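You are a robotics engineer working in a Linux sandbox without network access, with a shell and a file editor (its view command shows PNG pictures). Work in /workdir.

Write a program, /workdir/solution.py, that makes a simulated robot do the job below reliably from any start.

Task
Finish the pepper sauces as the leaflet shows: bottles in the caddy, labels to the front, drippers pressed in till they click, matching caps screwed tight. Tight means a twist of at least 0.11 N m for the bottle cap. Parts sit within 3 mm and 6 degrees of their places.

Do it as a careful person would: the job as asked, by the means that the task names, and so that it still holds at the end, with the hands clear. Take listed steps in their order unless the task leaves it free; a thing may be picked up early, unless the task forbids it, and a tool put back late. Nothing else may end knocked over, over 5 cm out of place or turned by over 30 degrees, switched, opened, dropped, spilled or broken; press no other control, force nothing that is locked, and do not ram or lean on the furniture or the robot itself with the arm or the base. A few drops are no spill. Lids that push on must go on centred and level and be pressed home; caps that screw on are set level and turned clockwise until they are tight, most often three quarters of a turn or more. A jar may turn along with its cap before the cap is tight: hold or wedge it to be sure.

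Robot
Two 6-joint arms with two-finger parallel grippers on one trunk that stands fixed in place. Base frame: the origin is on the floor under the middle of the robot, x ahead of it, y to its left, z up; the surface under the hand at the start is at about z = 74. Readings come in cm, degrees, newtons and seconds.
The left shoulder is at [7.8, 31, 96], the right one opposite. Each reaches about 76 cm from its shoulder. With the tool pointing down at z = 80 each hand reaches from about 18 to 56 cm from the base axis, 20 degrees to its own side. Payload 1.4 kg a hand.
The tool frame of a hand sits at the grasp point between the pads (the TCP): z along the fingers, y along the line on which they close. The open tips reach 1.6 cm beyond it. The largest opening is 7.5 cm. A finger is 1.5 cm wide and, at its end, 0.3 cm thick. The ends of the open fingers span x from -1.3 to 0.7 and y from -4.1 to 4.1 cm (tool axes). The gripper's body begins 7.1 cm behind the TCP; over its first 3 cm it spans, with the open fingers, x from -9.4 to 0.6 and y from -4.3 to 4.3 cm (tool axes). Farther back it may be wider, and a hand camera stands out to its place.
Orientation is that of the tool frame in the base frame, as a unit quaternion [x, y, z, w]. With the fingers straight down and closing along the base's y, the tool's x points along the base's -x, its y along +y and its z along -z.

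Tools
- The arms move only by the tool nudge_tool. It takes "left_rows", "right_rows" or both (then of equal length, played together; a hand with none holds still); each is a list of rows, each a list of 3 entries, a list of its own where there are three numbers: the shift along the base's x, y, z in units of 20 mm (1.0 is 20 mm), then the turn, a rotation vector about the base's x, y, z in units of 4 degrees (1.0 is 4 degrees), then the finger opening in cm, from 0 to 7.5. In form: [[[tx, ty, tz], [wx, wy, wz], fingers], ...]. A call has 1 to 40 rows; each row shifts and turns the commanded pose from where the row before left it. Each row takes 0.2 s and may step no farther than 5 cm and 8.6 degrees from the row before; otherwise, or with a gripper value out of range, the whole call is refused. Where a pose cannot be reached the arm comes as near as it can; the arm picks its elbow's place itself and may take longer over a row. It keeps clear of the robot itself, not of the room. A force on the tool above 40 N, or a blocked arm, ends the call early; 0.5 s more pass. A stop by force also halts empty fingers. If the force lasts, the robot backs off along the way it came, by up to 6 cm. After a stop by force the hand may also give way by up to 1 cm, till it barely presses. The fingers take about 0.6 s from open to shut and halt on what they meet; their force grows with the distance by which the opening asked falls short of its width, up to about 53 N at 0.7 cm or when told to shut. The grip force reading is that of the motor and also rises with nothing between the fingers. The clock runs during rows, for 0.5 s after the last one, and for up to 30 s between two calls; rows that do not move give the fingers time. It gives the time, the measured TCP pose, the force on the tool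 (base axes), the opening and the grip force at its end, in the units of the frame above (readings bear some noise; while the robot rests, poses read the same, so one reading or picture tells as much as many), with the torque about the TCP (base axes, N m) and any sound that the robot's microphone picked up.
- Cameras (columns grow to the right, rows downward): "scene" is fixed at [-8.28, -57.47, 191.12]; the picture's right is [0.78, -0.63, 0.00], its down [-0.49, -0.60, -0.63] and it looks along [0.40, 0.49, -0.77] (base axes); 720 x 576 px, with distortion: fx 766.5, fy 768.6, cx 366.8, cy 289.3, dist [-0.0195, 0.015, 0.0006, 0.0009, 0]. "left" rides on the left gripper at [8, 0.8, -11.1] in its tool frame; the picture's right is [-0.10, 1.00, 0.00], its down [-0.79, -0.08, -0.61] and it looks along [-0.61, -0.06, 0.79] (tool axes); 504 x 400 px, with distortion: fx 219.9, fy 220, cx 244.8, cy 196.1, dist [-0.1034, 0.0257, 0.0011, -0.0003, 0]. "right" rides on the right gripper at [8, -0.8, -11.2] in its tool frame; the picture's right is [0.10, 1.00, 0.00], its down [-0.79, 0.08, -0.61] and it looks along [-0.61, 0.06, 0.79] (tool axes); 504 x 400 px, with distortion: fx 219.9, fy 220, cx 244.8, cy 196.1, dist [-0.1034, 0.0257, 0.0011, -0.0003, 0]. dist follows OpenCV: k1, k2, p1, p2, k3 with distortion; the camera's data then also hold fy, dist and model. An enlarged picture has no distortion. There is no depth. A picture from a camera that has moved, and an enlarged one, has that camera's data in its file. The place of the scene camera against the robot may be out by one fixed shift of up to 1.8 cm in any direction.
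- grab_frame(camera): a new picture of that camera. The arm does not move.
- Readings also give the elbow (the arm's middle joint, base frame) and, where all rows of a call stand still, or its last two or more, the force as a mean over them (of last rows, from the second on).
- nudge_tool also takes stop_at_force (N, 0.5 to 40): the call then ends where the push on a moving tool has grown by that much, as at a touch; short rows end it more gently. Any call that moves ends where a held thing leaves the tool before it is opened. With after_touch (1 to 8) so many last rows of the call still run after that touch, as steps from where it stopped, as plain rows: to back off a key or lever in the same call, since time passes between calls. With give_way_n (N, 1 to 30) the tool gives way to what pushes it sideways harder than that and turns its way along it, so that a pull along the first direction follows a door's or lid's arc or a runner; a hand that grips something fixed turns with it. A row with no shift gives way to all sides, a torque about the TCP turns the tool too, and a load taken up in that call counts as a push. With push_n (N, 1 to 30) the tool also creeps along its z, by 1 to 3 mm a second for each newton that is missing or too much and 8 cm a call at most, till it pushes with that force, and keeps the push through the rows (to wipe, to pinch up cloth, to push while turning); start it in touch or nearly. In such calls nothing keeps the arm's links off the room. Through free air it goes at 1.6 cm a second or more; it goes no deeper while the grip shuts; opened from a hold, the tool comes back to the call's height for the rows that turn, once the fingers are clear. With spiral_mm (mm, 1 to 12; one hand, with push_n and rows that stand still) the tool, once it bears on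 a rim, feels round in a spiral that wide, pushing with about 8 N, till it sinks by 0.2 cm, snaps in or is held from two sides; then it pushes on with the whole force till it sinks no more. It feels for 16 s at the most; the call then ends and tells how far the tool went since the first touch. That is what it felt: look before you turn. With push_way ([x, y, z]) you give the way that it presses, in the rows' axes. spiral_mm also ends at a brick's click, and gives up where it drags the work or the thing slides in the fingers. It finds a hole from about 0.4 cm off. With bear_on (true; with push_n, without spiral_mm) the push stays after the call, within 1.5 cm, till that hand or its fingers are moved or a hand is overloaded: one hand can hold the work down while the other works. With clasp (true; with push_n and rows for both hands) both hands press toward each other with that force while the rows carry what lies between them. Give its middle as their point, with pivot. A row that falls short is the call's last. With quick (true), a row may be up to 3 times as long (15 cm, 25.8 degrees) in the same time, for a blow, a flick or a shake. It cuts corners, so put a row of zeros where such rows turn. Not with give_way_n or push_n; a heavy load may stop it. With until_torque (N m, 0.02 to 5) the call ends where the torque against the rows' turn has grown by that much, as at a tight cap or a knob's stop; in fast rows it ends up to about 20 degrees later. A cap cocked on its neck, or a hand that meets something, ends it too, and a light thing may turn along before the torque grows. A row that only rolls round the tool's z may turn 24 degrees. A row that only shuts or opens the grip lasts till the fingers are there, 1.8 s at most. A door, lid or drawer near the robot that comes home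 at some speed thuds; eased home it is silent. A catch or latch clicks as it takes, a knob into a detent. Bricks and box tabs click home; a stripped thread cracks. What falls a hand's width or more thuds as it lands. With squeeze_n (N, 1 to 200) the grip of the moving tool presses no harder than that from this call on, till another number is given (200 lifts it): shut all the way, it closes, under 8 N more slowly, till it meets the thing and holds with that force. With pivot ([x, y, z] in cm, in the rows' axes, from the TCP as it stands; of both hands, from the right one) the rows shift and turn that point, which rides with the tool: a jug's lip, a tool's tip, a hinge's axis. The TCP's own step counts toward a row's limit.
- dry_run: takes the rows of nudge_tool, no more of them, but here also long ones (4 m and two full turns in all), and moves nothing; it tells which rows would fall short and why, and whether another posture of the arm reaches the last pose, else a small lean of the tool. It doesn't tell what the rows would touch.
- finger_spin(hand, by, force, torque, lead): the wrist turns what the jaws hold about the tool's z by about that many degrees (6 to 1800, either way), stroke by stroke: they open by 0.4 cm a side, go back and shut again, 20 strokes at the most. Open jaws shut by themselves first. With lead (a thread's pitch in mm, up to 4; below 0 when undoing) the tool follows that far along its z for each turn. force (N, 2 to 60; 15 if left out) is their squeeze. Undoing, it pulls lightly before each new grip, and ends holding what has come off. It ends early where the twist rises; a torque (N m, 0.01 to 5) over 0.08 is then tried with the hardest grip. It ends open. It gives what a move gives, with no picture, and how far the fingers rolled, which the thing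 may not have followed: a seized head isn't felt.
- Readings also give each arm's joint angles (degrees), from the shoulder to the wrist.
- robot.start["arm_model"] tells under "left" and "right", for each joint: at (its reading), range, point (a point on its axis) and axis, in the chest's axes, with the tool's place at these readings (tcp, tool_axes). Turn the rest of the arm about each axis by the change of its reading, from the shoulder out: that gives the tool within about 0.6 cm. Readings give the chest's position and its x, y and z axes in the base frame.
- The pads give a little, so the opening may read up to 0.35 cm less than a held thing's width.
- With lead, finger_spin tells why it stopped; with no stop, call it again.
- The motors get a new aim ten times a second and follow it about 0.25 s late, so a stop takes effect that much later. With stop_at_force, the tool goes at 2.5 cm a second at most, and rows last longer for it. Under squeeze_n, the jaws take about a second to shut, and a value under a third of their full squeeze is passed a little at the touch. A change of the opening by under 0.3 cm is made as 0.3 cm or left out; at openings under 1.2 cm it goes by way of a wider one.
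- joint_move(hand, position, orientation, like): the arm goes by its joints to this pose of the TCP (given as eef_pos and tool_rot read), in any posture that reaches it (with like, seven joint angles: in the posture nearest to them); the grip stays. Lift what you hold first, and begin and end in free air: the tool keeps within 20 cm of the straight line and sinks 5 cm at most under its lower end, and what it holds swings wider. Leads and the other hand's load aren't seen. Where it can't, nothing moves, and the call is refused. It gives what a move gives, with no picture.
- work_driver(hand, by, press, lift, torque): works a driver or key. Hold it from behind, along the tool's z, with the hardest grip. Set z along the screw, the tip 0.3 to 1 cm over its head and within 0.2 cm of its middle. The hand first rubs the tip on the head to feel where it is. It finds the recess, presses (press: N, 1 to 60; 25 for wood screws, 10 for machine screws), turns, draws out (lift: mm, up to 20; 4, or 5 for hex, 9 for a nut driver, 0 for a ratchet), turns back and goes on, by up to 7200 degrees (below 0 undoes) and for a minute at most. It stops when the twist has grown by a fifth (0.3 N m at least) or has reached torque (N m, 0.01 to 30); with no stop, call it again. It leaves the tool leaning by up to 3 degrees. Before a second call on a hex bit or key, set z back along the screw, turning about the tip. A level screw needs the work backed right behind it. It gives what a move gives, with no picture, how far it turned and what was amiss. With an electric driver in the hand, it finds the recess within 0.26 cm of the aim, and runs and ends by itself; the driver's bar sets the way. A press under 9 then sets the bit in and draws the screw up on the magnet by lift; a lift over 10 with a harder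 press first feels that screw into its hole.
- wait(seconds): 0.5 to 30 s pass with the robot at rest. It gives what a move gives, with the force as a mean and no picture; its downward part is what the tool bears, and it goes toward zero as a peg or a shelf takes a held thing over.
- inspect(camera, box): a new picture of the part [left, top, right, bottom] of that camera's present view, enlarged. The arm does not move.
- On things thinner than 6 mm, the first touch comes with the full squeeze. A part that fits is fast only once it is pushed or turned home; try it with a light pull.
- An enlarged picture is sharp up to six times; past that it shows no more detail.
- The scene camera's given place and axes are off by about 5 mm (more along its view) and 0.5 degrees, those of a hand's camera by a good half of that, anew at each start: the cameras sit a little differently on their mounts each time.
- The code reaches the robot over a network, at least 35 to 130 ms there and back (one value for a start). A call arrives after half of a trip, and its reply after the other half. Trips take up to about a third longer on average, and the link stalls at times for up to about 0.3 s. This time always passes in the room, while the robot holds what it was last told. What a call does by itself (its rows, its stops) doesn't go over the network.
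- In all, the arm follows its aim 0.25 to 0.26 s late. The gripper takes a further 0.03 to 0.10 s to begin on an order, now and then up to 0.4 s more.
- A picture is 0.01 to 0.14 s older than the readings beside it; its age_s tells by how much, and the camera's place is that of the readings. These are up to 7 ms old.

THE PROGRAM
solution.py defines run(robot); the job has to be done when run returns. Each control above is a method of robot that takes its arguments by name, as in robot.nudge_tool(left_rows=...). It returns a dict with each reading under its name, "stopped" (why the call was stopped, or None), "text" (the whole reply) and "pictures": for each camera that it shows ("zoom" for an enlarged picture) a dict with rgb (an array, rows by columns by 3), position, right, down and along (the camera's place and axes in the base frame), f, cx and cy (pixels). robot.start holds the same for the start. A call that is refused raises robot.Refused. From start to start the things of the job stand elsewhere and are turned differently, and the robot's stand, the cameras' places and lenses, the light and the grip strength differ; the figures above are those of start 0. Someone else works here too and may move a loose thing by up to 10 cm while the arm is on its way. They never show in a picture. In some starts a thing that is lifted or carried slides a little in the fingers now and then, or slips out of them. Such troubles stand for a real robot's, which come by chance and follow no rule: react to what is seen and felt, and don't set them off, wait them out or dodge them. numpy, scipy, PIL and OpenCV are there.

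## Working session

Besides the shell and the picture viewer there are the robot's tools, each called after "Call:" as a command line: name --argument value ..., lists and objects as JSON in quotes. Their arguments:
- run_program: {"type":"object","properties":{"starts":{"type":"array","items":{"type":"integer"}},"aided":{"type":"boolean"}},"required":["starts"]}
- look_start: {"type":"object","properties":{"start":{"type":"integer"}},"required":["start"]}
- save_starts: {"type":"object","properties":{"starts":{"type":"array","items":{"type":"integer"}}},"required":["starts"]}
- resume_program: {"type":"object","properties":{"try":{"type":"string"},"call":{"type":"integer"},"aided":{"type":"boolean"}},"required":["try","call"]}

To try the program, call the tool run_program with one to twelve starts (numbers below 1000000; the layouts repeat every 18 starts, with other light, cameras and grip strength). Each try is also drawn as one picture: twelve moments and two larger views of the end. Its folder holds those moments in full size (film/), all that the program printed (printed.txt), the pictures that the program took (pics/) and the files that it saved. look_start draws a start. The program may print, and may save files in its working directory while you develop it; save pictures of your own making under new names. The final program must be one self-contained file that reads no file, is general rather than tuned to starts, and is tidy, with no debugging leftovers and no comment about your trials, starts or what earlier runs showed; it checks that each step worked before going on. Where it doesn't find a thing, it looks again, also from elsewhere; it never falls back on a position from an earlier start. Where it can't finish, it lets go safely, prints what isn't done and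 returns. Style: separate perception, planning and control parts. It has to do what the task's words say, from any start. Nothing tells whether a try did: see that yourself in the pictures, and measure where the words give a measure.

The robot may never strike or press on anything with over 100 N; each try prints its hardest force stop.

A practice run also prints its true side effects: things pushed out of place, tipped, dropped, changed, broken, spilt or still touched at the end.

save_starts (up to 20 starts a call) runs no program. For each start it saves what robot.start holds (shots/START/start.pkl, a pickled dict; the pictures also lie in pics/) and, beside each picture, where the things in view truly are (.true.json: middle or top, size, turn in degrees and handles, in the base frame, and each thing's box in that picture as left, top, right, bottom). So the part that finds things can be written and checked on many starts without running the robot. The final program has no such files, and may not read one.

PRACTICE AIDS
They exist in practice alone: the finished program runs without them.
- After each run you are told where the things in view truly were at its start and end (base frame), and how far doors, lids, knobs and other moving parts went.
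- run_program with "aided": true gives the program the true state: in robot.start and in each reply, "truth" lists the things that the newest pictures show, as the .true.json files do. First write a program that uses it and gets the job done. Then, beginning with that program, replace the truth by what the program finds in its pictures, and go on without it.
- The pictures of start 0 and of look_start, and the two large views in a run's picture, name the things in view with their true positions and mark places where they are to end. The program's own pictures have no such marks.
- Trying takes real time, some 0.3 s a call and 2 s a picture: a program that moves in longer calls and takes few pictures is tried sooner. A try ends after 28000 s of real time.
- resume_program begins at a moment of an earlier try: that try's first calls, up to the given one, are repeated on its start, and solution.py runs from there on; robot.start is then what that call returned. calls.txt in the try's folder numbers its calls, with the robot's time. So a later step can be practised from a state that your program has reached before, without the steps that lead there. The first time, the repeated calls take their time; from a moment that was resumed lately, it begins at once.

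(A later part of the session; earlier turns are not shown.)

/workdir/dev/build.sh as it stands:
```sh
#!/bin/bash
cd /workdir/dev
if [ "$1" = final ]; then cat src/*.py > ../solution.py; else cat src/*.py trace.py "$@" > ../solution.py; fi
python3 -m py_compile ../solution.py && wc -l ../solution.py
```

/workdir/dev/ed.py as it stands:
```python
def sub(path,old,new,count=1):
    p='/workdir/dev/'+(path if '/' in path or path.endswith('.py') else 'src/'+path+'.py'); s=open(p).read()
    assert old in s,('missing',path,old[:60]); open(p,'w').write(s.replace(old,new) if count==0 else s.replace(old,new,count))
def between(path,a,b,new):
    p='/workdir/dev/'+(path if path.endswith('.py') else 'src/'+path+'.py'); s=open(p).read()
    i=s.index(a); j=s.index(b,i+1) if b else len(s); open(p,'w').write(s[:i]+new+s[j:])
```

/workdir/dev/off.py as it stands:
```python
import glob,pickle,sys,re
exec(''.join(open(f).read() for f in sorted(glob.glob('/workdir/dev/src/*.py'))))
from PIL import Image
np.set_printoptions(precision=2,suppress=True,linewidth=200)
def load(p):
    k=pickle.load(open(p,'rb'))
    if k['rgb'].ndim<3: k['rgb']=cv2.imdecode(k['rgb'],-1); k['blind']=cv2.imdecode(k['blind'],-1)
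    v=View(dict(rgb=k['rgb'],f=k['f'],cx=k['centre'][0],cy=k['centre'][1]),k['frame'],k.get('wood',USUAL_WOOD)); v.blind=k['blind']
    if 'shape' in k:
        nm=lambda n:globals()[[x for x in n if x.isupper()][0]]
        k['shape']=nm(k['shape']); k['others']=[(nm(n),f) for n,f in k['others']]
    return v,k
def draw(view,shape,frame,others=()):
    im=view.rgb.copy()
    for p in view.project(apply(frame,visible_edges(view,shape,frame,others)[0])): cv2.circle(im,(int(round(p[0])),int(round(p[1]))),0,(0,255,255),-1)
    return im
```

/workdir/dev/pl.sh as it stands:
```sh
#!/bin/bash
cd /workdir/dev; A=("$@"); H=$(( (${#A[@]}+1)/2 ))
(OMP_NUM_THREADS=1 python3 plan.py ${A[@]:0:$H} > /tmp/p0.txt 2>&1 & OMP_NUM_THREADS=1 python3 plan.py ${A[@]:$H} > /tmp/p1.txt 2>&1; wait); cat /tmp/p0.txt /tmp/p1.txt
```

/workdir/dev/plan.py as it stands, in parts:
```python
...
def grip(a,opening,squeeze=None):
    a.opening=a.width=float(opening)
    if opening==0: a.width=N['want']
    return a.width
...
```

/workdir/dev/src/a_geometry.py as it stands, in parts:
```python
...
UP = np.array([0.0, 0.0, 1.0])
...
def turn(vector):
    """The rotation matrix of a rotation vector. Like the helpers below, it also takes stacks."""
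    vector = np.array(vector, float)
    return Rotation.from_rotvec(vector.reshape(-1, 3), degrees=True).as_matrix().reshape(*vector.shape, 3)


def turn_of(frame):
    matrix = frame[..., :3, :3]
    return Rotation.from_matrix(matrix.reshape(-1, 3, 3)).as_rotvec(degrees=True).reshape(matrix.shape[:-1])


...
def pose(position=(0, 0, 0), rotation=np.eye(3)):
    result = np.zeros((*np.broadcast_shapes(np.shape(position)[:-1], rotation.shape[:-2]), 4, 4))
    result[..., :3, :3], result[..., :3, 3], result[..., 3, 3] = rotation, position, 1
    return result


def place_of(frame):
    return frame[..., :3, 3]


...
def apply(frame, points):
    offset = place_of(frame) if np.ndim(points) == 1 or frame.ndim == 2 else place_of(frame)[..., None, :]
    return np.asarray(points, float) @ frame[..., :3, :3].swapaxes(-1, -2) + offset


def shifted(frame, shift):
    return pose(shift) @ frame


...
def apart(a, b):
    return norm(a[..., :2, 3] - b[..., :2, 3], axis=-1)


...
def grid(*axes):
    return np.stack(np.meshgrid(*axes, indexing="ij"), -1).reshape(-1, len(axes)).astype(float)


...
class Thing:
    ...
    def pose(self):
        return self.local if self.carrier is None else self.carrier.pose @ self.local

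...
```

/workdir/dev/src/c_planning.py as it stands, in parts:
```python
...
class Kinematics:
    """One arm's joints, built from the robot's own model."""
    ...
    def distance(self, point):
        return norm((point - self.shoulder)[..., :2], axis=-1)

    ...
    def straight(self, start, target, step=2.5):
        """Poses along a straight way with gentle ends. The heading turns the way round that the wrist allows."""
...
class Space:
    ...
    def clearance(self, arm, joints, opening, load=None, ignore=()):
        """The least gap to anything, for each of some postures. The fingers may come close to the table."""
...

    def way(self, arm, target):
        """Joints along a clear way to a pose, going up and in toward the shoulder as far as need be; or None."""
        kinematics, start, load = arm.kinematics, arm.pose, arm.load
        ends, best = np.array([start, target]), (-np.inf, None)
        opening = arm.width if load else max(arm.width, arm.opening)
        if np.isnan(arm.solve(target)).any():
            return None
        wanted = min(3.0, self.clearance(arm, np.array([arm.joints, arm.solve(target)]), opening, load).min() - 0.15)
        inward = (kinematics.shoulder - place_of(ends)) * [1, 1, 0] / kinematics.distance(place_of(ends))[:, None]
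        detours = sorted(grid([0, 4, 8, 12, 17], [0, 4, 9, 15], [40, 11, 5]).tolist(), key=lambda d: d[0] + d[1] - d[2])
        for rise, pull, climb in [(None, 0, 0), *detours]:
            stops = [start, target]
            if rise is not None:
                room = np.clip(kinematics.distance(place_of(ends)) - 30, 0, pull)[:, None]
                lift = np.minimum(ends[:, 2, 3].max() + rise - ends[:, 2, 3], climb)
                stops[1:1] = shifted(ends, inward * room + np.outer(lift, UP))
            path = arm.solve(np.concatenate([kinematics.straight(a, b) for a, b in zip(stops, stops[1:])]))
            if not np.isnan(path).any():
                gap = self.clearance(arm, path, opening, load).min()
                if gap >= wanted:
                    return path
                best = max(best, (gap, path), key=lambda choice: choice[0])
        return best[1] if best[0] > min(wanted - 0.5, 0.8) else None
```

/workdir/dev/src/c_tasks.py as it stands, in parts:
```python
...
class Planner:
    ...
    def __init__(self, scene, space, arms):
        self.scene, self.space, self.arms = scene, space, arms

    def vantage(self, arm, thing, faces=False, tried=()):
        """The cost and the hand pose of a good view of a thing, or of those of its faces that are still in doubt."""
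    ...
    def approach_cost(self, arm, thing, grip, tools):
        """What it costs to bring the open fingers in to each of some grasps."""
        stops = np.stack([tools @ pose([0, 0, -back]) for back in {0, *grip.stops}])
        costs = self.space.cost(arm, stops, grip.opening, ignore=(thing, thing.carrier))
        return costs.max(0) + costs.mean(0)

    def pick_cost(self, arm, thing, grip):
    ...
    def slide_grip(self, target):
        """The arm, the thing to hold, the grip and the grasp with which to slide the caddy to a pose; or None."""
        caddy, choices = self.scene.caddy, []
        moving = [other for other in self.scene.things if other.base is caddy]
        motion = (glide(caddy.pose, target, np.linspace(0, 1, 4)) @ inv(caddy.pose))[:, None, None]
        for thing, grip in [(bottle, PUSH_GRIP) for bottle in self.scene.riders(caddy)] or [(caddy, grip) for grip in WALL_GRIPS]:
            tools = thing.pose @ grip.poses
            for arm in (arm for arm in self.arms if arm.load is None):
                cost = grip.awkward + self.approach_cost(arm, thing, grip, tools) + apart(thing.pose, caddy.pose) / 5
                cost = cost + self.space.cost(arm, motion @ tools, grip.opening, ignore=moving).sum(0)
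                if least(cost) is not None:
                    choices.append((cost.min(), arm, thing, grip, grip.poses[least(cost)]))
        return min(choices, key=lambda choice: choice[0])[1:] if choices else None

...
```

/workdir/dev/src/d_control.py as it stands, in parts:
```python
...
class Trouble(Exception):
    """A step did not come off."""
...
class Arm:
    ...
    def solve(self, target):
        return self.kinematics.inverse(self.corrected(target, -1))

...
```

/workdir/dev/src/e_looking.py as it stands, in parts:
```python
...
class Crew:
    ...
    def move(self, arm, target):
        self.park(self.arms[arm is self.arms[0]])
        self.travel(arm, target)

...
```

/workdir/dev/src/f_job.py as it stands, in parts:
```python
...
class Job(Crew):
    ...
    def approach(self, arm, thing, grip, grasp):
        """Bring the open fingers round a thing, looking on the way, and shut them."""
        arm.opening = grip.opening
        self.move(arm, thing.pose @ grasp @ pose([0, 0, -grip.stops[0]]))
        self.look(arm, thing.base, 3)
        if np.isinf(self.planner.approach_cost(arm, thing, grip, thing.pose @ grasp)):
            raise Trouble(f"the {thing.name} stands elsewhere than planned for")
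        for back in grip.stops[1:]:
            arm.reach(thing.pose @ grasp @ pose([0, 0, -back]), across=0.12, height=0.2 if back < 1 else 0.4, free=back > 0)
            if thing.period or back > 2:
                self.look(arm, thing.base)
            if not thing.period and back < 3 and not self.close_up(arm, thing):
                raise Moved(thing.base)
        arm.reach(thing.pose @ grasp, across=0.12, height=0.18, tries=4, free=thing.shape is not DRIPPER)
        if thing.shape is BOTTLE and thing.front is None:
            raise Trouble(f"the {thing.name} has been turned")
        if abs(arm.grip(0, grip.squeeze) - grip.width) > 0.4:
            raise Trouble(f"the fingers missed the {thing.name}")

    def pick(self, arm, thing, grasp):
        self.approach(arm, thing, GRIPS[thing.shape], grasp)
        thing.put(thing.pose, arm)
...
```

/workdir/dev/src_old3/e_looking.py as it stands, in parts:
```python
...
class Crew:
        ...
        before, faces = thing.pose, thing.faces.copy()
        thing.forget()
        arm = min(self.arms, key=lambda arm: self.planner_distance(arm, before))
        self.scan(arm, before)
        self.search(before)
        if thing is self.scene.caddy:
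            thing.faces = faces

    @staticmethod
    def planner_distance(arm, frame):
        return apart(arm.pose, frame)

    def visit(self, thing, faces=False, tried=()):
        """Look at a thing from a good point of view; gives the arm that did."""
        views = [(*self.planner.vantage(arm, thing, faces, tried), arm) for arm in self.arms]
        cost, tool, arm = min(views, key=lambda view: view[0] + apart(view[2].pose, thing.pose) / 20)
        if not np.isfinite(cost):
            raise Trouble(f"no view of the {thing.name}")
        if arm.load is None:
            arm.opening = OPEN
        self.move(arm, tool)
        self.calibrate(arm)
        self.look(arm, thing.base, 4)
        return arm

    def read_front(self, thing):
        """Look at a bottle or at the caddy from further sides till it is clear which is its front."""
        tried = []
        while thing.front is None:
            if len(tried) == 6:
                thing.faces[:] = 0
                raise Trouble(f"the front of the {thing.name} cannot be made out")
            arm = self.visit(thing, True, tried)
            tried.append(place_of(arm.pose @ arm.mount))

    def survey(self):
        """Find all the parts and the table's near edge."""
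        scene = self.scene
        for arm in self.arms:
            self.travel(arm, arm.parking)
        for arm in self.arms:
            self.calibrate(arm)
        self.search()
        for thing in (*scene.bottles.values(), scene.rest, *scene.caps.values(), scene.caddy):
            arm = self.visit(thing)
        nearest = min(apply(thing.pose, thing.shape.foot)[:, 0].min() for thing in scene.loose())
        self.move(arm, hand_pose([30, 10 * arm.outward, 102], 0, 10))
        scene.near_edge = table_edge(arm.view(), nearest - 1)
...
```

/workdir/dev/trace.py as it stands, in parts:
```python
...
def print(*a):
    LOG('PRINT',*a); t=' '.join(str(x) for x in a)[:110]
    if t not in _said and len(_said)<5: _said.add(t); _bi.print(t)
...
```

```bash
cd /workdir/dev; cat > /tmp/e.py <<'E'
exec(open('/workdir/dev/ed.py').read())
between('c_planning','''    def way(self''',None,'''    @staticmethod
    def detours(kinematics, start, target):
        """Stops from one pose to another: straight, then going up and in toward the shoulder more and more,
        and at last with a sidestep at either end."""
        def over(ends, rise, pull):
            reach = kinematics.distance(place_of(ends))[:, None]
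            inward = (kinematics.shoulder - place_of(ends)) * [1, 1, 0] / reach * np.clip(reach - 30, 0, pull)
            return shifted(ends, inward + np.outer(ends[:, 2, 3].max() + rise - ends[:, 2, 3], UP))

        yield start, target
        for rise, pull in sorted(grid([0, 4, 8, 12, 17], [0, 4, 9, 15]).tolist(), key=sum):
            yield start, *over(np.array([start, target]), rise, pull), target
        for x, y, back, swing, pull in grid([0, -4, 4], [0, -4, 4], [3, 8], [0, -15], [4, 12]):
            first, last = (end @ pose([x, y, -back], turn([0, swing, 0])) for end in (start, target))
            yield start, first, *over(np.array([first, target]), 4, pull), target
            yield start, *over(np.array([start, last]), 4, pull), last, target

    def way(self, arm, target):
        """Joints along a clear way to a pose; or None."""
        opening, best = arm.width if arm.load else max(arm.width, arm.opening), (-np.inf, None)
        if np.isnan(arm.solve(target)).any():
            return None
        wanted = min(3.0, self.clearance(arm, np.array([arm.joints, arm.solve(target)]), opening, arm.load).min() - 0.15)
        enough = min(wanted - 0.5, 0.8)
        for stops in self.detours(arm.kinematics, arm.pose, target):
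            if best[0] >= (wanted if len(stops) < 5 else enough):
                break
            path = arm.solve(np.concatenate([arm.kinematics.straight(a, b) for a, b in zip(stops, stops[1:])]))
            if not np.isnan(path).any():
                best = max(best, (self.clearance(arm, path, opening, arm.load).min(), path), key=lambda choice: choice[0])
        return best[1] if best[0] >= enough else None
''')
sub('c_tasks','''        self.scene, self.space, self.arms = scene, space, arms
''','''        self.scene, self.space, self.arms = scene, space, arms
        self.failed = []        # grasps that did not come off
''')
sub('c_tasks','''        return costs.max(0) + costs.mean(0)
''','''        again = sum(4 * (apart(tools, tool) < 2) * (norm(turn_of(tools @ inv(tool)), axis=-1) < 20) for tool in self.failed)
        return costs.max(0) + costs.mean(0) + again
''')
sub('c_tasks','''                cost = cost + self.space.cost(arm, motion @ tools, grip.opening, ignore=moving).sum(0)''','''                stops = [*(motion @ tools), shifted(motion[-1] @ tools @ pose([0, 0, -grip.stops[0]]), 4 * UP)]
                cost = cost + self.space.cost(arm, np.stack(stops), grip.opening, ignore=moving).sum(0)''')
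sub('f_job','''        arm.opening = grip.opening
        self.move(arm, thing.pose @ grasp @ pose([0, 0, -grip.stops[0]]))''','''        arm.opening = grip.opening
        self.planner.failed.append(thing.pose @ grasp)
        self.move(arm, thing.pose @ grasp @ pose([0, 0, -grip.stops[0]]))''')
sub('f_job','''            raise Trouble(f"the fingers missed the {thing.name}")

    def pick''','''            raise Trouble(f"the fingers missed the {thing.name}")
        self.planner.failed.pop()

    def pick''')
E
python3 /tmp/e.py; ./build.sh; ./pl.sh 7 29 25 0 5 11 8 1 | cut -c1-330
```

```text
1950 ../solution.py
7 OK 10s Rc t20 w81 r46|SLIDE>41,-5,-53 s8.1|Rrb t25 w-12 r58|Lgb t15 w13 r50|Lyb t25 w77 r51|Rd t0*3|Rgc t10 w-97 r50|l170|Ryc t20 w-8 r54|r170|Rrc t30 w-11 r55|r170|Lgb t52 w-12 r41|SLIDE>49,-5,22 s48.0 []
29 OK 10s Rc t20 w-62 r53|SLIDE>37,-9,-94 s2.9|Rgb t15 w40 r47|Lrb t35 w13 r38|Lyb t15 w28 r45|Rd t0|Rd t6|Rd t0|Rrc t10 w-12 r39|r170|Rgc t10 w-26 r48|r170|Ryc t30 w-9 r54|r170|Lgb t45 w44 r44|SLIDE>50,-8,-124 s44.6 []
25 OK 13s Rc t20 w81 r46|SLIDE>41,-5,-53 s8.1|Lyb t15 w-81 r36|Lrb t25 w-35 r50|Lgb t15 w4 r51|DOWN|Lgb t15 w81 r33|Rd t0*3|Rgc t10 w-97 r50|l170|Ryc t20 w-8 r54|r170|Rrc t30 w-11 r55|r170|Lgb t52 w-12 r41|SLIDE>49,-5,22 s48.0 []
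0 OK 8s Lc t20 w-29 r55|SLIDE>38,-0,-83 s4.7|Lrb t15 w50 r33|Lyb t25 w-5 r50|Lgb t25 w9 r56|Rd t12|Rd t0*2|Rgc t20 w-85 r46|l170|Ryc t10 w-86 r50|r170|Rrc t40 w-27 r63|r170|Rrb t52 w67 r39|SLIDE>53,6,-143 s55.9 []
5 OK 10s Rc t20 w-52 r52|SLIDE>41,-5,-72 s3.4|Lyb t15 w21 r46|Rrb t45 w-56 r60|Lgb t25 w-54 r52|Rd t0*3|Rgc t10 w-98 r38|l170|Rrc t10 w-76 r50|r170|Ryc t30 w-8 r57|r170|Lyb t52 w66 r49|SLIDE>54,-5,-117 s55.4 []
11 OK 9s Rc t20 w-62 r53|SLIDE>38,-9,-94 s3.4|Rrb t15 w70 r47|Lyb t15 w-36 r38|Lgb t15 w-34 r45|Rd t0|Rd t6|Rd t0|Rrc t10 w-12 r39|r170|Rgc t10 w-11 r48|r170|Ryc t30 w-9 r54|r170|Lyb t45 w49 r50|SLIDE>50,-8,-124 s44.6 []
8 OK 13s Rc t20 w-42 r51|SLIDE>43,-8,-71 s5.9|Rrb t15 w-25 r51|Lyb t15 w-15 r50|DOWN|Ryb t15 w6 r54|Lgb t15 w16 r52|Rd t0*3|Rgc t10 w-79 r45|r170|Ryc t10 w8 r51|r170|Rrc t30 w-1 r61|r170|Lyb t52 w69 r53|SLIDE>50,0,-101 s33.2 []
1 OK 8s Rc t20 w-18 r56|SLIDE>37,-5,-92 s1.2|Lyb t15 w41 r43|Lrb t15 w23 r48|Lgb t25 w-45 r55|Rd t0*3|Rrc t10 w29 r49|r170|Rgc t30 w-43 r58|l170|Ryc t40 w-28 r62|r170|Lgb t52 w-52 r40|SLIDE>55,-5,-77 s42.2 []
```

Call:
run_program --starts '[36,37,38,39,40,70]' --aided true

```text
start 36: the program ran to its end; ended at 666 s after 401 calls; force stops 0; side effects: none; picture: runs/026_start36/film.png
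truly, at the start (base frame, cm): sauce caddy middle [53.3, 5.8, 76.0], turned -143.0 degrees; pepper sauce bottle middle [61.3, 22.7, 79.9], turned -89.0 degrees; pepper sauce bottle middle [56.2, 29.8, 79.9], turned -5.0 degrees; pepper sauce bottle middle [38.8, 23.2, 79.9], turned 38.0 degrees; dripper middle [43.1, -17.9, 76.0], turned -104.0 degrees; bottle cap middle [51.5, -32.0, 75.7], turned -103.0 degrees; dripper middle [41.9, -22.8, 76.0], turned -104.0 degrees; bottle cap middle [54.6, -17.1, 75.7], turned -71.0 degrees; dripper middle [40.6, -27.6, 76.0], turned -104.0 degrees; bottle cap middle [66.3, -12.5, 75.7], turned -101.0 degrees; measuring cup middle [40.0, -56.0, 93.6], turned -90.0 degrees; rice jar middle [51.5, -58.0, 99.2], turned -80.0 degrees; dripper rest middle [41.9, -22.8, 74.8], turned -104.0 degrees; rice cooker heat dial middle [62.3, -65.0, 96.2], turned to 210.0 degrees (shut 210.0, open 0.0)
truly, at the end (base frame, cm): sauce caddy middle [52.5, 6.8, 76.0], turned -140.0 degrees; pepper sauce bottle middle [58.3, 11.7, 80.9], turned -140.0 degrees; pepper sauce bottle middle [52.4, 6.8, 80.9], turned -142.0 degrees; pepper sauce bottle middle [46.8, 2.0, 80.9], turned -140.0 degrees; dripper middle [38.7, -8.5, 75.3], turned -81.0 degrees; bottle cap middle [51.5, -32.0, 75.7], turned -103.0 degrees; dripper middle [46.8, 2.0, 87.3], turned 54.0 degrees; bottle cap middle [54.6, -17.1, 75.7], turned -71.0 degrees; dripper middle [52.4, 6.8, 87.3], turned 37.0 degrees; bottle cap middle [66.3, -12.5, 75.7], turned -101.0 degrees; measuring cup middle [40.0, -56.0, 93.6], turned -90.0 degrees; dripper rest middle [41.5, -22.9, 74.8], turned -107.0 degrees; rice jar middle [51.5, -58.0, 99.2], turned -80.0 degrees; lid middle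 [51.5, -58.0, 107.7], turned -80.0 degrees
truly, parts that move: rice cooker heat dial turns from 210 (shut) to 0 (open) degrees: 210 at the start, 210 to 210 on the way, 210 at the end
Starting over: no room to set the dripper down
Starting over: the dripper did not find the neck
Not done: press a dripper into the green bottle; screw the green cap tight; screw the yellow cap tight; screw 
wall 761 cpu 85 fits 129

start 37: the program crashed; ended at 1081 s after 700 calls; force stops 0; side effects: ps red cap is still touched; picture: runs/026_start37/film.png
truly, at the start (base frame, cm): sauce caddy middle [54.8, -4.7, 76.0], turned -77.0 degrees; pepper sauce bottle middle [58.6, 14.8, 79.9], turned -60.0 degrees; pepper sauce bottle middle [48.7, 25.9, 79.9], turned 36.0 degrees; pepper sauce bottle middle [50.2, 11.6, 79.9], turned 0.0 degrees; dripper middle [36.8, -25.4, 76.0], turned -98.0 degrees; bottle cap middle [63.5, -27.9, 75.7], turned -71.0 degrees; dripper middle [36.1, -30.4, 76.0], turned -98.0 degrees; bottle cap middle [67.4, -19.6, 75.7], turned -108.0 degrees; dripper middle [35.4, -35.3, 76.0], turned -98.0 degrees; bottle cap middle [55.0, -30.6, 75.7], turned 28.0 degrees; dripper rest middle [36.1, -30.4, 74.8], turned -98.0 degrees
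truly, at the end (base frame, cm): sauce caddy middle [28.5, -4.0, 75.0], turned -103.0 degrees; pepper sauce bottle middle [23.1, -10.9, 76.3], turned -105.0 degrees; bottle cap middle [63.5, -27.9, 75.7], turned -71.0 degrees; bottle cap middle [67.4, -19.6, 75.7], turned -108.0 degrees; bottle cap middle [18.1, -10.9, 80.9], turned 174.0 degrees; dripper rest middle [35.7, -30.4, 74.8], turned -96.0 degrees; measuring cup middle [40.0, -66.0, 93.6], turned -90.0 degrees; lid middle [51.5, -68.0, 107.7], turned -80.0 degrees; rice jar middle [51.5, -68.0, 99.2], turned -80.0 degrees
Starting over: the caddy is not where it was
Starting over: the yellow bottle did not go into its pocket
Starting over: not found: caddy
wall 1229 cpu 88 fits 249
Traceback (most recent call last):
  File "solution.py", line 1947, in run
    try: _run(robot)
         ~~~~^^^^^^^
  File "solution.py", line 1850, in run
    undone = Job(robot).do()
  File "solution.py", line 1841, in do
    undone = self.assemble()
  File "solution.py", line 1833, in assemble
    if text.format(colour) in undone and self.attempt(step, colour):
                                         ~~~~~~~~~~~~^^^^^^^^^^^^^^
  File "solution.py", line 1811, in attempt
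    step(*arguments)
    ~~~~^^^^^^^^^^^^
  File "solution.py", line 1913, in g
    r=f(self,*a,**k); s=show(self,r,*a,**k)
  File "solution.py", line 1726, in set_cap
    arm, seat = self.fetch(cap, bottle, lambda: pose([0, 0, CAP_LOOSE]))
                ~~~~~~~~~~^^^^^^^^^^^^^^^^^^^^^^^^^^^^^^^^^^^^^^^^^^^^^^
  File "solution.py", line 1581, in fetch
    self.bring_caddy_near()
    ~~~~~~~~~~~~~~~~~~~~~^^
  File "solution.py", line 1620, in bring_caddy_near
    if self.bench is None or apart(self.bench, caddy.pose) > 3:
                             ~~~~~^^^^^^^^^^^^^^^^^^^^^^^^
  File "solution.py", line 94, in apart
    return norm(a[..., :2, 3] - b[..., :2, 3], axis=-1)
                                ~^^^^^^^^^^^^
TypeError: 'NoneType' object is not subscriptable

start 38: the program ran to its end; ended at 2717 s after 1664 calls; force stops 2, the hardest at 43 N; side effects: none; picture: runs/026_start38/film.png
truly, at the start (base frame, cm): sauce caddy middle [44.1, 3.1, 76.0], turned -82.0 degrees; pepper sauce bottle middle [53.9, 20.7, 79.9], turned -107.0 degrees; pepper sauce bottle middle [34.4, 43.4, 79.9], turned 8.0 degrees; pepper sauce bottle middle [31.2, 15.7, 79.9], turned 115.0 degrees; dripper middle [36.0, -14.9, 76.0], turned -77.0 degrees; bottle cap middle [38.5, -35.2, 75.7], turned 87.0 degrees; dripper middle [37.2, -19.8, 76.0], turned -77.0 degrees; bottle cap middle [57.7, -13.0, 75.7], turned -68.0 degrees; dripper middle [38.3, -24.7, 76.0], turned -77.0 degrees; bottle cap middle [56.7, -24.6, 75.7], turned -64.0 degrees; dripper rest middle [37.2, -19.8, 74.8], turned -77.0 degrees; measuring cup middle [30.0, -56.0, 93.6], turned -90.0 degrees
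truly, at the end (base frame, cm): sauce caddy middle [38.5, 2.8, 78.2], turned -83.0 degrees; pepper sauce bottle middle [42.6, 10.9, 77.2], turned -83.0 degrees; pepper sauce bottle middle [43.4, 3.4, 77.2], turned -83.0 degrees; pepper sauce bottle middle [44.4, -4.1, 77.2], turned -82.0 degrees; dripper middle [49.6, 4.2, 75.9], turned -89.0 degrees; bottle cap middle [48.9, 11.7, 75.8], turned -108.0 degrees; dripper middle [50.6, -3.2, 75.9], turned 104.0 degrees; bottle cap middle [50.1, 4.3, 75.8], turned -53.0 degrees; dripper middle [48.8, 11.6, 75.8], turned -40.0 degrees; bottle cap middle [50.6, -3.2, 75.9], turned -85.0 degrees; measuring cup middle [30.0, -56.0, 93.6], turned -90.0 degrees; dripper rest middle [36.2, -20.8, 74.8], turned -63.0 degrees; rice jar middle [41.5, -58.0, 99.2], turned -80.0 degrees; rice cooker heat dial middle [52.3, -65.0, 96.2], turned to 210.0 degrees (shut 210.0, open 0.0)
truly, parts that move: rice cooker heat dial turns from 210 (shut) to 0 (open) degrees: 210 at the start, 210 to 210 on the way, 210 at the end
Starting over: the caddy is not where it was
CHECK FAILED green cap [0. 0. 0.]
CHECK FAILED red cap [0. 0. 0.]
Starting over: the left arm was stopped: stopped in row 9 (left hand): the force on the tool passed its limit 
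Starting over: the left arm was stopped: stopped in row 12 (left hand): the force on the tool passed its limit
wall 2901 cpu 156 fits 413

start 39: the simulator could not run this start; take another

start 40: the program ran to its end; ended at 3140 s after 1988 calls; force stops 0; side effects: none; picture: runs/026_start40/film.png
truly, at the start (base frame, cm): sauce caddy middle [28.9, 3.1, 76.0], turned -96.0 degrees; pepper sauce bottle middle [41.9, 19.8, 79.9], turned -85.0 degrees; pepper sauce bottle middle [22.7, 25.7, 79.9], turned 82.0 degrees; pepper sauce bottle middle [38.6, 11.9, 79.9], turned -151.0 degrees; dripper middle [24.8, -19.7, 76.0], turned -90.0 degrees; bottle cap middle [38.2, -29.5, 75.7], turned 86.0 degrees; dripper middle [24.8, -24.7, 76.0], turned -90.0 degrees; bottle cap middle [42.5, -19.5, 75.7], turned -57.0 degrees; dripper middle [24.8, -29.7, 76.0], turned -90.0 degrees; bottle cap middle [35.2, -19.4, 75.7], turned -132.0 degrees; dripper rest middle [24.8, -24.7, 74.8], turned -90.0 degrees; leaflet middle [61.6, -17.0, 87.3], turned 90.0 degrees
truly, at the end (base frame, cm): sauce caddy middle [29.3, 3.8, 76.0], turned -122.0 degrees; pepper sauce bottle middle [33.3, 10.2, 80.9], turned -120.0 degrees; pepper sauce bottle middle [29.2, 3.8, 80.9], turned -122.0 degrees; pepper sauce bottle middle [25.3, -2.5, 80.9], turned -122.0 degrees; dripper middle [29.2, 3.8, 87.3], turned -6.0 degrees; bottle cap middle [33.3, 10.2, 87.3], turned -27.0 degrees; dripper middle [33.3, 10.2, 87.3], turned 119.0 degrees; bottle cap middle [29.2, 3.8, 87.3], turned 148.0 degrees; dripper middle [25.3, -2.5, 87.3], turned -107.0 degrees; bottle cap middle [25.3, -2.5, 87.8], turned -180.0 degrees; measuring cup middle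 [20.0, -56.0, 93.6], turned -90.0 degrees; dripper rest middle [27.0, -28.2, 74.8], turned -99.0 degrees; rice jar middle [31.5, -58.0, 99.2], turned -80.0 degrees; leaflet middle [60.2, 33.5, 87.3], turned -82.0 degrees; rice cooker heat dial middle [42.3, -65.0, 96.2], turned to 210.0 degrees (shut 210.0, open 0.0); leaflet middle [61.6, -17.0, 87.3], turned 90.0 degrees
truly, parts that move: rice cooker heat dial turns from 210 (shut) to 0 (open) degrees: 210 at the start, 210 to 210 on the way, 210 at the end
Starting over: the left arm was stopped: stopped in row 7 (left hand): the arm was blocked (hand on something 
Starting over: the yellow bottle did not go into its pocket
Starting over: the caddy is not where it was
Starting over: the right arm was stopped: stopped in row 9 (right hand): the arm was blocked (hand on somethin
Starting over: the left arm was stopped: stopped in row 1 (left hand): the held thing left the tool; the comma
wall 3598 cpu 158 fits 404

start 70: the program ran to its end; ended at 1798 s after 1052 calls; force stops 0; side effects: ps yellow cap is still touched; picture: runs/026_start70/film.png
truly, at the start (base frame, cm): sauce caddy middle [32.9, -1.3, 76.0], turned -83.0 degrees; pepper sauce bottle middle [44.8, 16.2, 79.9], turned 134.0 degrees; pepper sauce bottle middle [43.4, 32.8, 79.9], turned -161.0 degrees; pepper sauce bottle middle [23.2, 14.4, 79.9], turned -98.0 degrees; dripper middle [26.9, -20.2, 76.0], turned -75.0 degrees; bottle cap middle [50.7, -29.3, 75.7], turned -90.0 degrees; dripper middle [28.2, -25.0, 76.0], turned -75.0 degrees; bottle cap middle [50.1, -16.6, 75.7], turned -84.0 degrees; dripper middle [29.5, -29.8, 76.0], turned -75.0 degrees; bottle cap middle [38.0, -32.9, 75.7], turned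 -113.0 degrees; dripper rest middle [28.2, -25.0, 74.8], turned -75.0 degrees; measuring cup middle [25.0, -61.0, 93.6], turned -90.0 degrees; rice jar middle [36.5, -63.0, 99.2], turned -80.0 degrees; lid middle [36.5, -63.0, 107.7], turned -80.0 degrees; leaflet middle [66.6, -22.0, 87.3], turned 90.0 degrees
truly, at the end (base frame, cm): sauce caddy middle [26.8, 16.7, 76.0], turned 138.0 degrees; pepper sauce bottle middle [32.4, 11.7, 80.9], turned 138.0 degrees; pepper sauce bottle middle [26.9, 16.7, 80.9], turned 138.0 degrees; pepper sauce bottle middle [21.2, 21.7, 80.9], turned 138.0 degrees; dripper middle [26.9, 16.7, 87.3], turned 66.0 degrees; bottle cap middle [32.4, 11.7, 87.4], turned -74.0 degrees; dripper middle [32.4, 11.7, 87.3], turned 3.0 degrees; bottle cap middle [26.0, -30.4, 101.3], turned -89.0 degrees; dripper middle [21.2, 21.7, 87.3], turned 79.0 degrees; bottle cap middle [21.2, 21.7, 87.8], turned 32.0 degrees; dripper rest middle [29.8, -26.5, 74.8], turned -69.0 degrees; measuring cup middle [25.0, -61.0, 93.6], turned -90.0 degrees; rice jar middle [36.5, -63.0, 99.2], turned -80.0 degrees; lid middle [36.5, -63.0, 107.7], turned -80.0 degrees; leaflet middle [65.6, 26.9, 87.3], turned -90.0 degrees
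Starting over: the red bottle did not go into its pocket
CHECK FAILED red cap [0. 0. 0.]
Starting over: the caddy is not where it was
Starting over: the fingers missed the green cap
Starting over: the yellow cap did not go over the neck
wall 2353 cpu 149 fits 295
```

```bash
cd /workdir/runs; awk '/\] tighten/{f=1} f' 026_start70/log.txt | grep -v "read_faces\|travel" | cut -c1-150 | head -90
```

```text
[358 658] tighten red cap
[358 658]     stroke right 118 -52
[360 661]   v152 examine r caddy r3.0 sc 0.96 sh 0.86 n 279 at [32.95 -0.71 74.41] moved [0.07 0.07 0.35] yaw 95.7 tilt 1.2 err [-2.3  2.1 -1.5  0.2 -
[364 665]   v153 close red cap  True sh 0.98 n 311 moved [ 0.07  0.02 -0.11] turn [0.1 0.6 0.1] tilt 0.6 local [ 0.01 -0.07 11.04]
[366 667]   v154 close red cap  True sh 0.93 n 345 moved [-0.08 -0.28 -0.35] turn [-0.3  0.2  0. ] tilt 0.8 local [-0.26  0.04 10.69]
[367 670]     roll -93 j6 -86.3 twist 0.001
[368 672]     roll 8 j6 -79.7 twist 0.071
[372 677]   v155 close red cap  True sh 0.94 n 317 moved [-0.5  -0.08 -0.07] turn [ 0.3 -0.5 -0.2] tilt 0.2 local [-0.29  0.54 10.62]
[374 681]     grip (0, 25) -> 2.87 at [33.1 -8.6 88. ] h118 t2
[375 684]     lower [33.2  -8.62 87.94] force [-0.8 -1.1  4.5]
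[376 690]     roll 30 j6 -43.2 twist 0.096
[377 694]     roll 30 j6 -13.6 twist 0.083
[378 698]     roll 30 j6 16.6 twist 0.008
[379 704]     roll 30 j6 45.6 twist 0.171
[380 707]     roll 4 j6 49.3 twist 0.157
[381 709]     roll 4 j6 53.2 twist 0.138
[382 715]     roll 30 j6 81.2 twist 0.284
[383 718]     roll 4 j6 85.6 twist 0.240
[384 720]     roll 4 j6 88.9 twist 0.311
[386 724]     grip (5.2,) -> 5.18 at [23.8 -5.9 89. ] h-44 t17
[387 728]     roll -76 j6 14.4 twist -0.084
[389 731]   v156 close red bottle  False sh 0.02 n 2 moved [0.18 0.57 0.  ] turn [ 0.  0. -0.] tilt 0.0 local [-7.5  0.   1. ]
[389 731] PRINT CHECK FAILED red cap [0. 0. 0.]
[389 731] set_cap green
[389 731]     grasp 2.1 right [ 51.2 -29.4  76.3] h0 t30
[389 731] pick right green cap 
[391 736]   v157 examine r green cap r3.0 sc 1.00 sh 0.94 n 149 at [ 51.43 -29.82  74.06] moved [ 0.25 -0.4   0.08] yaw 0.3 tilt 0.7 err [-2.3  2.4 -1
[393 739]   v158 examine r green cap r0.6 sc 1.00 sh 0.92 n 238 at [ 51.41 -29.74  74.07] moved [-0.03  0.05  0.03] yaw 0.2 tilt 0.6 err [-2.3  2.2 -1
[395 741]   v159 close green cap  True sh 0.92 n 283 moved [-0.07  0.05  0.08] turn [ 0.2  0.3 -0.2] tilt 0.3 local [ 51.36 -29.7   74.11]
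[397 743]     grip (0, 25) -> 2.92 at [ 51.4 -29.7  76.5] h-1 t30
[398 744]   v160 close green cap held True sh 0.97 n 195 moved [ 0.01  0.07 -0.  ] turn [ 0.   0.1 -0.1] tilt 0.4 local [1.22 0.04 2.05]
[400 747]   v161 close green cap held True sh 0.95 n 190 moved [ 0.05 -0.01  0.02] turn [ 0.  -0.1 -0.1] tilt 0.9 local [1.21 0.03 2.04]
[400 747] align right green bottle   
[402 756]   v162 examine r caddy r3.0 sc 0.25 sh 0.67 n 32 at [30.9  -0.35 73.85] moved [-1.93  0.45 -0.39] yaw 113.9 tilt 0.4 err [-2.3  2.  -1.6  0.
[402 756] PRINT Starting over: the caddy is not where it was
[402 756] RECOVER the caddy is not where it was ['attempt:1811', 'set_cap:1727', 'align:1682', 'look:1444']
[404 760] find_again caddy
[406 762]   v163 examine r caddy r8.0 sc 0.68 sh 0.70 n 99 at [30.16  6.91 74.48] moved [ 0.09 -0.17  0.48] yaw 64.7 tilt 2.5 err [-2.3  2.  -1.6  0.2
[407 764]   v164 examine r caddy r0.6 sc 0.75 sh 0.61 n 95 at [30.2   7.08 74.43] moved [ 0.04  0.17 -0.05] yaw 62.4 tilt 0.6 err [-2.3  2.  -1.6  0.2
[411 773]   v165 examine l caddy r8.0 sc 0.56 sh 0.75 n 128 at [25.65  0.34 73.9 ] moved [-0.48 -1.48 -0.1 ] yaw 55.7 tilt 1.3 err [-0.3  2.3  2.4  0.
[412 774]   v166 examine l caddy r0.6 sc 0.85 sh 0.75 n 209 at [26.38 -0.42 73.86] moved [ 0.72 -0.76 -0.04] yaw 60.7 tilt 0.9 err [-0.3  2.3  2.4  0.
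[412 774] set_cap green
[412 774] align right green bottle   
[414 781]   v167 examine r caddy r3.0 sc 0.99 sh 0.99 n 160 at [26.36 -0.21 74.29] moved [0.03 0.18 0.4 ] yaw 61.6 tilt 0.3 err [-2.3  2.  -1.6  0.2 -
[416 784]   v168 close green cap held True sh 0.96 n 127 moved [ 0.05  0.02 -0.03] turn [ 0.1 -0.   0. ] tilt 0.4 local [1.18 0.04 2.09]
[416 784]   v169 close green bottle  True sh 0.66 n 169 moved [-0.03 -0.12 -0.01] turn [ 0.4  0.7 -0.2] tilt 0.8 local [ 7.38 -0.03  0.99]
[416 784]     see_neck [-0.01 -0.5   2.84]
[418 787]   v170 close green cap held True sh 0.95 n 131 moved [-0.01 -0.01  0.01] turn [-0.1 -0.1  0.1] tilt 0.5 local [1.19 0.03 2.07]
[418 787]   v171 close green bottle  True sh 0.57 n 133 moved [-0.02 -0.07 -0.01] turn [ 0.2  0.7 -0.9] tilt 1.5 local [ 7.31 -0.05  0.99]
[418 787]     see_neck [ 0.15 -0.23  2.21]
[420 790]   v172 close green cap held True sh 0.98 n 152 moved [-0.01 -0.01  0.01] turn [ 0.  -0.1  0.2] tilt 1.2 local [1.19 0.03 2.06]
[420 790]   v173 close green bottle  True sh 0.59 n 128 moved [-0.05 -0.05  0.  ] turn [-0.1  0.3 -0.6] tilt 1.7 local [ 7.24 -0.03  0.99]
[420 790]     see_neck [ 0.08 -0.13  1.25]
[421 792]     lower [30.23  6.04 90.04] force [-0.6 -0.9  0.8]
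[422 794]     lower [30.18  6.01 89.33] force [-0.5 -1.   1.1]
[423 796]     lower [30.23  6.08 88.7 ] force [-0.8 -1.3  1.5]
[424 797]   v174 close green cap held True sh 0.93 n 177 moved [ 0.06  0.05 -0.01] turn [ 1.6 -2.2  0.1] tilt 0.1 local [1.13 0.06 2.1 ]
[424 797]   v175 close green bottle  True sh 0.65 n 80 moved [-0.11 -0.08  0.01] turn [-0.4  0.1  0.1] tilt 1.7 local [7.12 0.03 1.  ]
[424 797]     see_neck [-0.07 -0.14 -0.73]
[426 801]     grip (5.2,) -> 5.22 at [30.3  6.1 88.8] h15 t27
[427 802] tighten green cap
[427 802]     stroke left 35 -135
[430 812]   v176 examine l caddy r3.0 sc 0.93 sh 0.94 n 304 at [27.21 -2.07 74.14] moved [ 0.85 -1.84 -0.13] yaw 61.6 tilt 0.1 err [-0.3  2.4  2.4  0.
[436 818]   v177 close green cap  True sh 0.98 n 319 moved [-0.    0.04  0.26] turn [ 0.  -0.3  0.2] tilt 0.3 local [ 0.02 -0.04 11.41]
[438 820]   v178 close green cap  True sh 0.98 n 359 moved [-0.25  0.07 -0.45] turn [ 0.1  0.4 -0.5] tilt 0.2 local [ 0.28  0.02 10.97]
[439 825]     roll -93 j6 92.2 twist -0.040
[440 826]     roll 8 j6 85.5 twist 0.048
[441 828]     settle missed [-0.14  3.51 -1.53] [ 7.65  1.01 -0.05]
[442 829]   v179 close green cap  False sh 0.26 n 59 moved [-0.11 -0.15  0.14] turn [-0.2  0.1 -0. ] tilt 0.3 local [ 0.28  0.02 10.97]
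[442 829] PRINT Starting over: the caddy is not where it was
[442 829] RECOVER the caddy is not where it was ['attempt:1811', 'set_cap:1731', 'tighten:1756', 'centre:1745']
[446 835] find_again caddy
[448 837]   v180 examine l caddy r8.0 sc 0.98 sh 0.93 n 180 at [28.33 -1.23 73.89] moved [ 1.02  0.45 -0.11] yaw 65.5 tilt 0.9 err [-0.2  2.5  2.5  0.
[449 838]   v181 examine l caddy r0.6 sc 0.99 sh 0.89 n 232 at [28.4  -1.22 73.84] moved [ 0.06  0.01 -0.05] yaw 65.6 tilt 1.7 err [-0.2  2.5  2.5  0.
[449 838] set_cap green
[449 838] tighten green cap
[449 838]     stroke left 36 -134
[451 843]   v182 examine l caddy r3.0 sc 0.96 sh 0.89 n 297 at [28.05 -1.62 74.18] moved [-0.26 -0.39  0.29] yaw 65.7 tilt 0.1 err [-0.3  2.5  2.5  0.
[459 852]   v183 close green cap  True sh 0.97 n 312 moved [-0.1  -0.21  0.17] turn [ 0.1 -0.2  0.2] tilt 0.2 local [ 0.    0.24 11.32]
[462 855]   v184 close green cap  True sh 0.96 n 350 moved [-0.11  0.05 -0.33] turn [-0.1  0.2  0. ] tilt 0.1 local [ 0.12  0.24 10.99]
[463 859]     roll -93 j6 89.4 twist -0.251
[464 861]     roll 8 j6 83.9 twist -0.083
[467 865]   v185 close green cap  False sh 0.12 n 41 moved [ 0.3   0.54 -0.34] turn [ 0.1  0.  -0. ] tilt 0.1 local [ 0.12  0.24 10.99]
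[467 865] PRINT Starting over: the caddy is not where it was
[467 865] RECOVER the caddy is not where it was ['attempt:1811', 'set_cap:1731', 'tighten:1756', 'centre:1745']
[471 869] find_again caddy
[473 871]   v186 examine l caddy r8.0 sc 0.99 sh 0.93 n 158 at [27.02 -3.9  73.93] moved [-0.06 -0.86 -0.07] yaw 66.1 tilt 0.5 err [-0.3  2.5  2.5  0.
[474 872]   v187 examine l caddy r0.6 sc 0.98 sh 0.93 n 177 at [27.03 -3.9  73.9 ] moved [ 0.01  0.   -0.02] yaw 66.2 tilt 0.7 err [-0.3  2.5  2.5  0.
[474 872] set_cap green
[474 872] tighten green cap
```

```bash
cd /workdir/runs; awk '/\] tighten/{f=1} f' 026_start38/log.txt | grep "tighten\|stroke\|roll\|missed\|grip\|PRINT" | cut -c1-110 | head -64; sed -n 1,60p /workdir/dev/capon.py | cut -c1-220
```

```text
[400 679] tighten green cap
[400 679]     stroke left 41 -129
[410 696]     roll -93 j6 87.9 twist -0.074
[411 698]     roll 8 j6 82.1 twist 0.028
[414 702] PRINT Starting over: the caddy is not where it was
[414 702] RECOVER the caddy is not where it was ['attempt:1811', 'set_cap:1731', 'tighten:1756', 'centre:1745'
[420 708] tighten green cap
[420 708]     stroke left 37 -133
[431 725]     roll -93 j6 89.9 twist -0.085
[432 726]     roll 8 j6 83.7 twist 0.047
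[433 729]     settle missed [-2.39  2.64 -1.49] [ 6.05  5.43 -2.12]
[434 730] PRINT Starting over: the caddy is not where it was
[434 730] RECOVER the caddy is not where it was ['attempt:1811', 'set_cap:1731', 'tighten:1756', 'centre:1745'
[440 738] tighten green cap
[440 738]     stroke left 37 -133
[451 754]     roll -93 j6 90.6 twist 0.033
[452 756]     roll 8 j6 83.5 twist -0.004
[453 758]     settle missed [-0.66  3.17 -2.04] [6.68 2.59 0.03]
[454 758] PRINT Starting over: the caddy is not where it was
[454 758] RECOVER the caddy is not where it was ['attempt:1811', 'set_cap:1731', 'tighten:1756', 'centre:1745'
[461 767] tighten green cap
[461 768]     stroke left 37 -133
[477 789]     roll -92 j6 88.2 twist -0.080
[478 792]     roll 8 j6 82.2 twist 0.043
[481 796] PRINT Starting over: the caddy is not where it was
[481 796] RECOVER the caddy is not where it was ['attempt:1811', 'set_cap:1731', 'tighten:1756', 'centre:1745'
[488 804] tighten green cap
[488 804]     stroke left 33 -137
[497 819]     roll -93 j6 89.6 twist -0.050
[498 820]     roll 8 j6 83.0 twist 0.065
[499 822]     settle missed [-0.2   2.16 -2.29] [ 5.04  1.06 -0.37]
[500 823] PRINT Starting over: the caddy is not where it was
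[500 823] RECOVER the caddy is not where it was ['attempt:1811', 'set_cap:1731', 'tighten:1756', 'centre:1745'
[506 831] tighten green cap
[506 831]     stroke left 32 -138
[518 848]     roll -93 j6 88.6 twist -0.085
[519 850]     roll 8 j6 82.4 twist 0.027
[524 858]     grip (0, 25) -> 2.92 at [32.5  1.4 88.3] h32 t0
[526 865]     roll 30 j6 46.2 twist 0.066
[527 869]     roll 30 j6 17.1 twist 0.100
[528 871]     roll 4 j6 13.3 twist 0.098
[529 873]     roll 4 j6 9.4 twist 0.096
[530 877]     roll 30 j6 -21.0 twist 0.149
[531 879]     roll 4 j6 -25.2 twist 0.135
[532 881]     roll 4 j6 -29.5 twist 0.078
[533 885]     roll 30 j6 -60.9 twist -0.010
[534 889]     roll 30 j6 -89.7 twist 0.068
[535 892]     roll 5 j6 -95.3 twist 0.045
[537 896]     grip (5.2,) -> 5.16 at [37.8  5.8 88.2] h-139 t5
[538 901]     roll -179 j6 83.6 twist -0.037
[539 902]     roll 8 j6 76.8 twist 0.025
[544 908]     grip (0, 25) -> 2.92 at [32.5  1.4 88. ] h31 t1
[546 914]     roll 30 j6 45.0 twist 0.051
[547 918]     roll 30 j6 15.6 twist 0.081
[548 922]     roll 30 j6 -14.2 twist 0.134
[549 924]     roll 4 j6 -18.4 twist 0.136
[550 926]     roll 4 j6 -22.3 twist 0.137
[551 928]     roll 4 j6 -26.8 twist 0.100
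[552 930]     roll 4 j6 -31.0 twist 0.145
[553 932]     roll 4 j6 -35.1 twist 0.088
[554 936]     roll 30 j6 -66.6 twist -0.027
[555 941]     roll 30 j6 -95.4 twist 0.073
[557 945]     grip (5.2,) -> 5.16 at [37.9  6.1 88. ] h-139 t5
[558 950]     roll -179 j6 82.9 twist -0.034
def capon(robot,R,cad,c,col,head=40,tilt=0):
    R.opening=OPEN
    go(R,shifted(R.pose,[0,0,2]))
    h=R.kinematics.radial(c[:3,3])
    go(R,hand_pose(c[:3,3]+[-4,0,18],h,25))
    R.calibrate()
    go(R,hand_pose(c[:3,3]+[-3,0,9],h,25))
    c=look(R,CAP,c,col,'cap',slack=(1,1,1,3,3,1)); c=upright(*c[:2,3],h,c[2,3])
    g=hand_pose([0,0,2.3],0,tilt); Z=np.zeros(3)
    R.opening=5
    go(R,shifted(c@g,[0,0,3])); c=near(R,CAP,c,'cap'); c=upright(*c[:2,3],h,c[2,3])
    go(R,c@g); c=near(R,CAP,c,'cap'); c=upright(*c[:2,3],h,c[2,3])
    print(R.settle(c@g),'grip',R.grip(0,25),brief(R))
    def inhand(held,v=None):
        h=inv(R.pose)@near(R,CAP,R.pose@held,'held',slack=(.3,.15,.3,1,3,1),v=v)
        print('   held',(g@h)[:3,3],turn_of(g@h)); return h
    held=inhand(inv(R.pose)@c)
    go(R,shifted(R.pose,[0,0,18])); held=inhand(held)
    b=cad@pose([0,0,1],turn([0,0,-90]))
    seat=lambda up: pose(apply(b,[0,0,BOTTLE_TOP+up]),turn([0,0,head]))@inv(held)
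    go(R,seat(6))
    oth=lambda:[(CAP,R.pose@held),(CADDY,cad)]
    cad=look(R,CADDY,cad,'brown','cad',others=[(BOTTLE,b),oth()[0]],border=1); b=cad@pose([0,0,1],turn([0,0,-90]))
    def rep():
        T=truths(robot,'right'); tb=pick(T,'pepper sauce bottle',b[:3,3]); td=pick(T,'bottle cap',b[:3,3]); tc=pick(T,'sauce caddy',b[:3,3])
        print('   truth',np.array(td['centre'])-tb['centre']-[0,0,5.9+1.75],td['tilt'],td['yaw'],'b',tb['centre'],tb['yaw'],tc['yaw'],'vision',(R.pose@held)[:3,3]-apply(b,[0,0,BOTTLE_TOP]),R.force,R.torque,brief(R))
    P=held[:3,3]
    def both():
        nonlocal held,b
        v=R.view(np.vstack([apply(b,NECK.corners),apply(R.pose@held,CAP.corners)]),.5)
        held=inhand(held,v)
        b=near(R,PLUGGED,b,'neck',others=oth(),v=v); rep()
    for up in (2.5,1.3,.4):
        hover(R,seat(.6),P,up,across=.07,tries=12); both()
    hover(R,seat(.6),P,.4,across=.07,tries=12); rep()
    for i in range(4): R.lower(.6,P,free=False); rep()
    both()
    return rep,b
```

```bash
cd /workdir/dev; grep -ln "finger_spin\|until_torque\|roll(" e*.py xlib.py; for f in e13.py e14.py e15.py; do echo "== $f"; grep -n "finger_spin\|until_torque\|roll(\|turn(\[0,0" $f | cut -c1-260; done; python3 - <<'E'
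exec(open('/workdir/dev/off.py').read())
st=pickle.load(open('/workdir/shots/0/start.pkl','rb'))
k=Kinematics(st['arm_model']['right'],pose(st['chest position'],np.array(st['chest axes']).T))
print(apply(inv(k.tool),k.points), k.axes@k.tool[:3,:3], k.low,k.high)
E
```

```text
e12.py
e13.py
e14.py
== e13.py
17:            ok=R.line(hand_pose(c-[0,0,1],h,0),free=False,until_torque=.15); rep()
== e14.py
19:            ok=R.line(hand_pose(c-[0,0,1],h,0),free=False,until_torque=.15); rep()
== e15.py
[[ 28.14 -10.09   4.99]
 [ 26.24  -9.46   0.9 ]
 [ 19.75  -7.25 -24.59]
 [ -4.38   0.07 -24.03]
 [ -8.18   1.15 -16.64]
 [ -4.4    0.   -13.1 ]] [[ 0.    0.01 -1.  ]
 [ 0.29  0.96  0.01]
 [ 0.29  0.96  0.01]
 [ 0.29  0.96  0.01]
 [ 0.96 -0.29 -0.  ]
 [ 0.    0.    1.  ]] [-148.  -88.    2.  -88.    2. -118.] [173. 118. 175.  88. 178. 118.]
```

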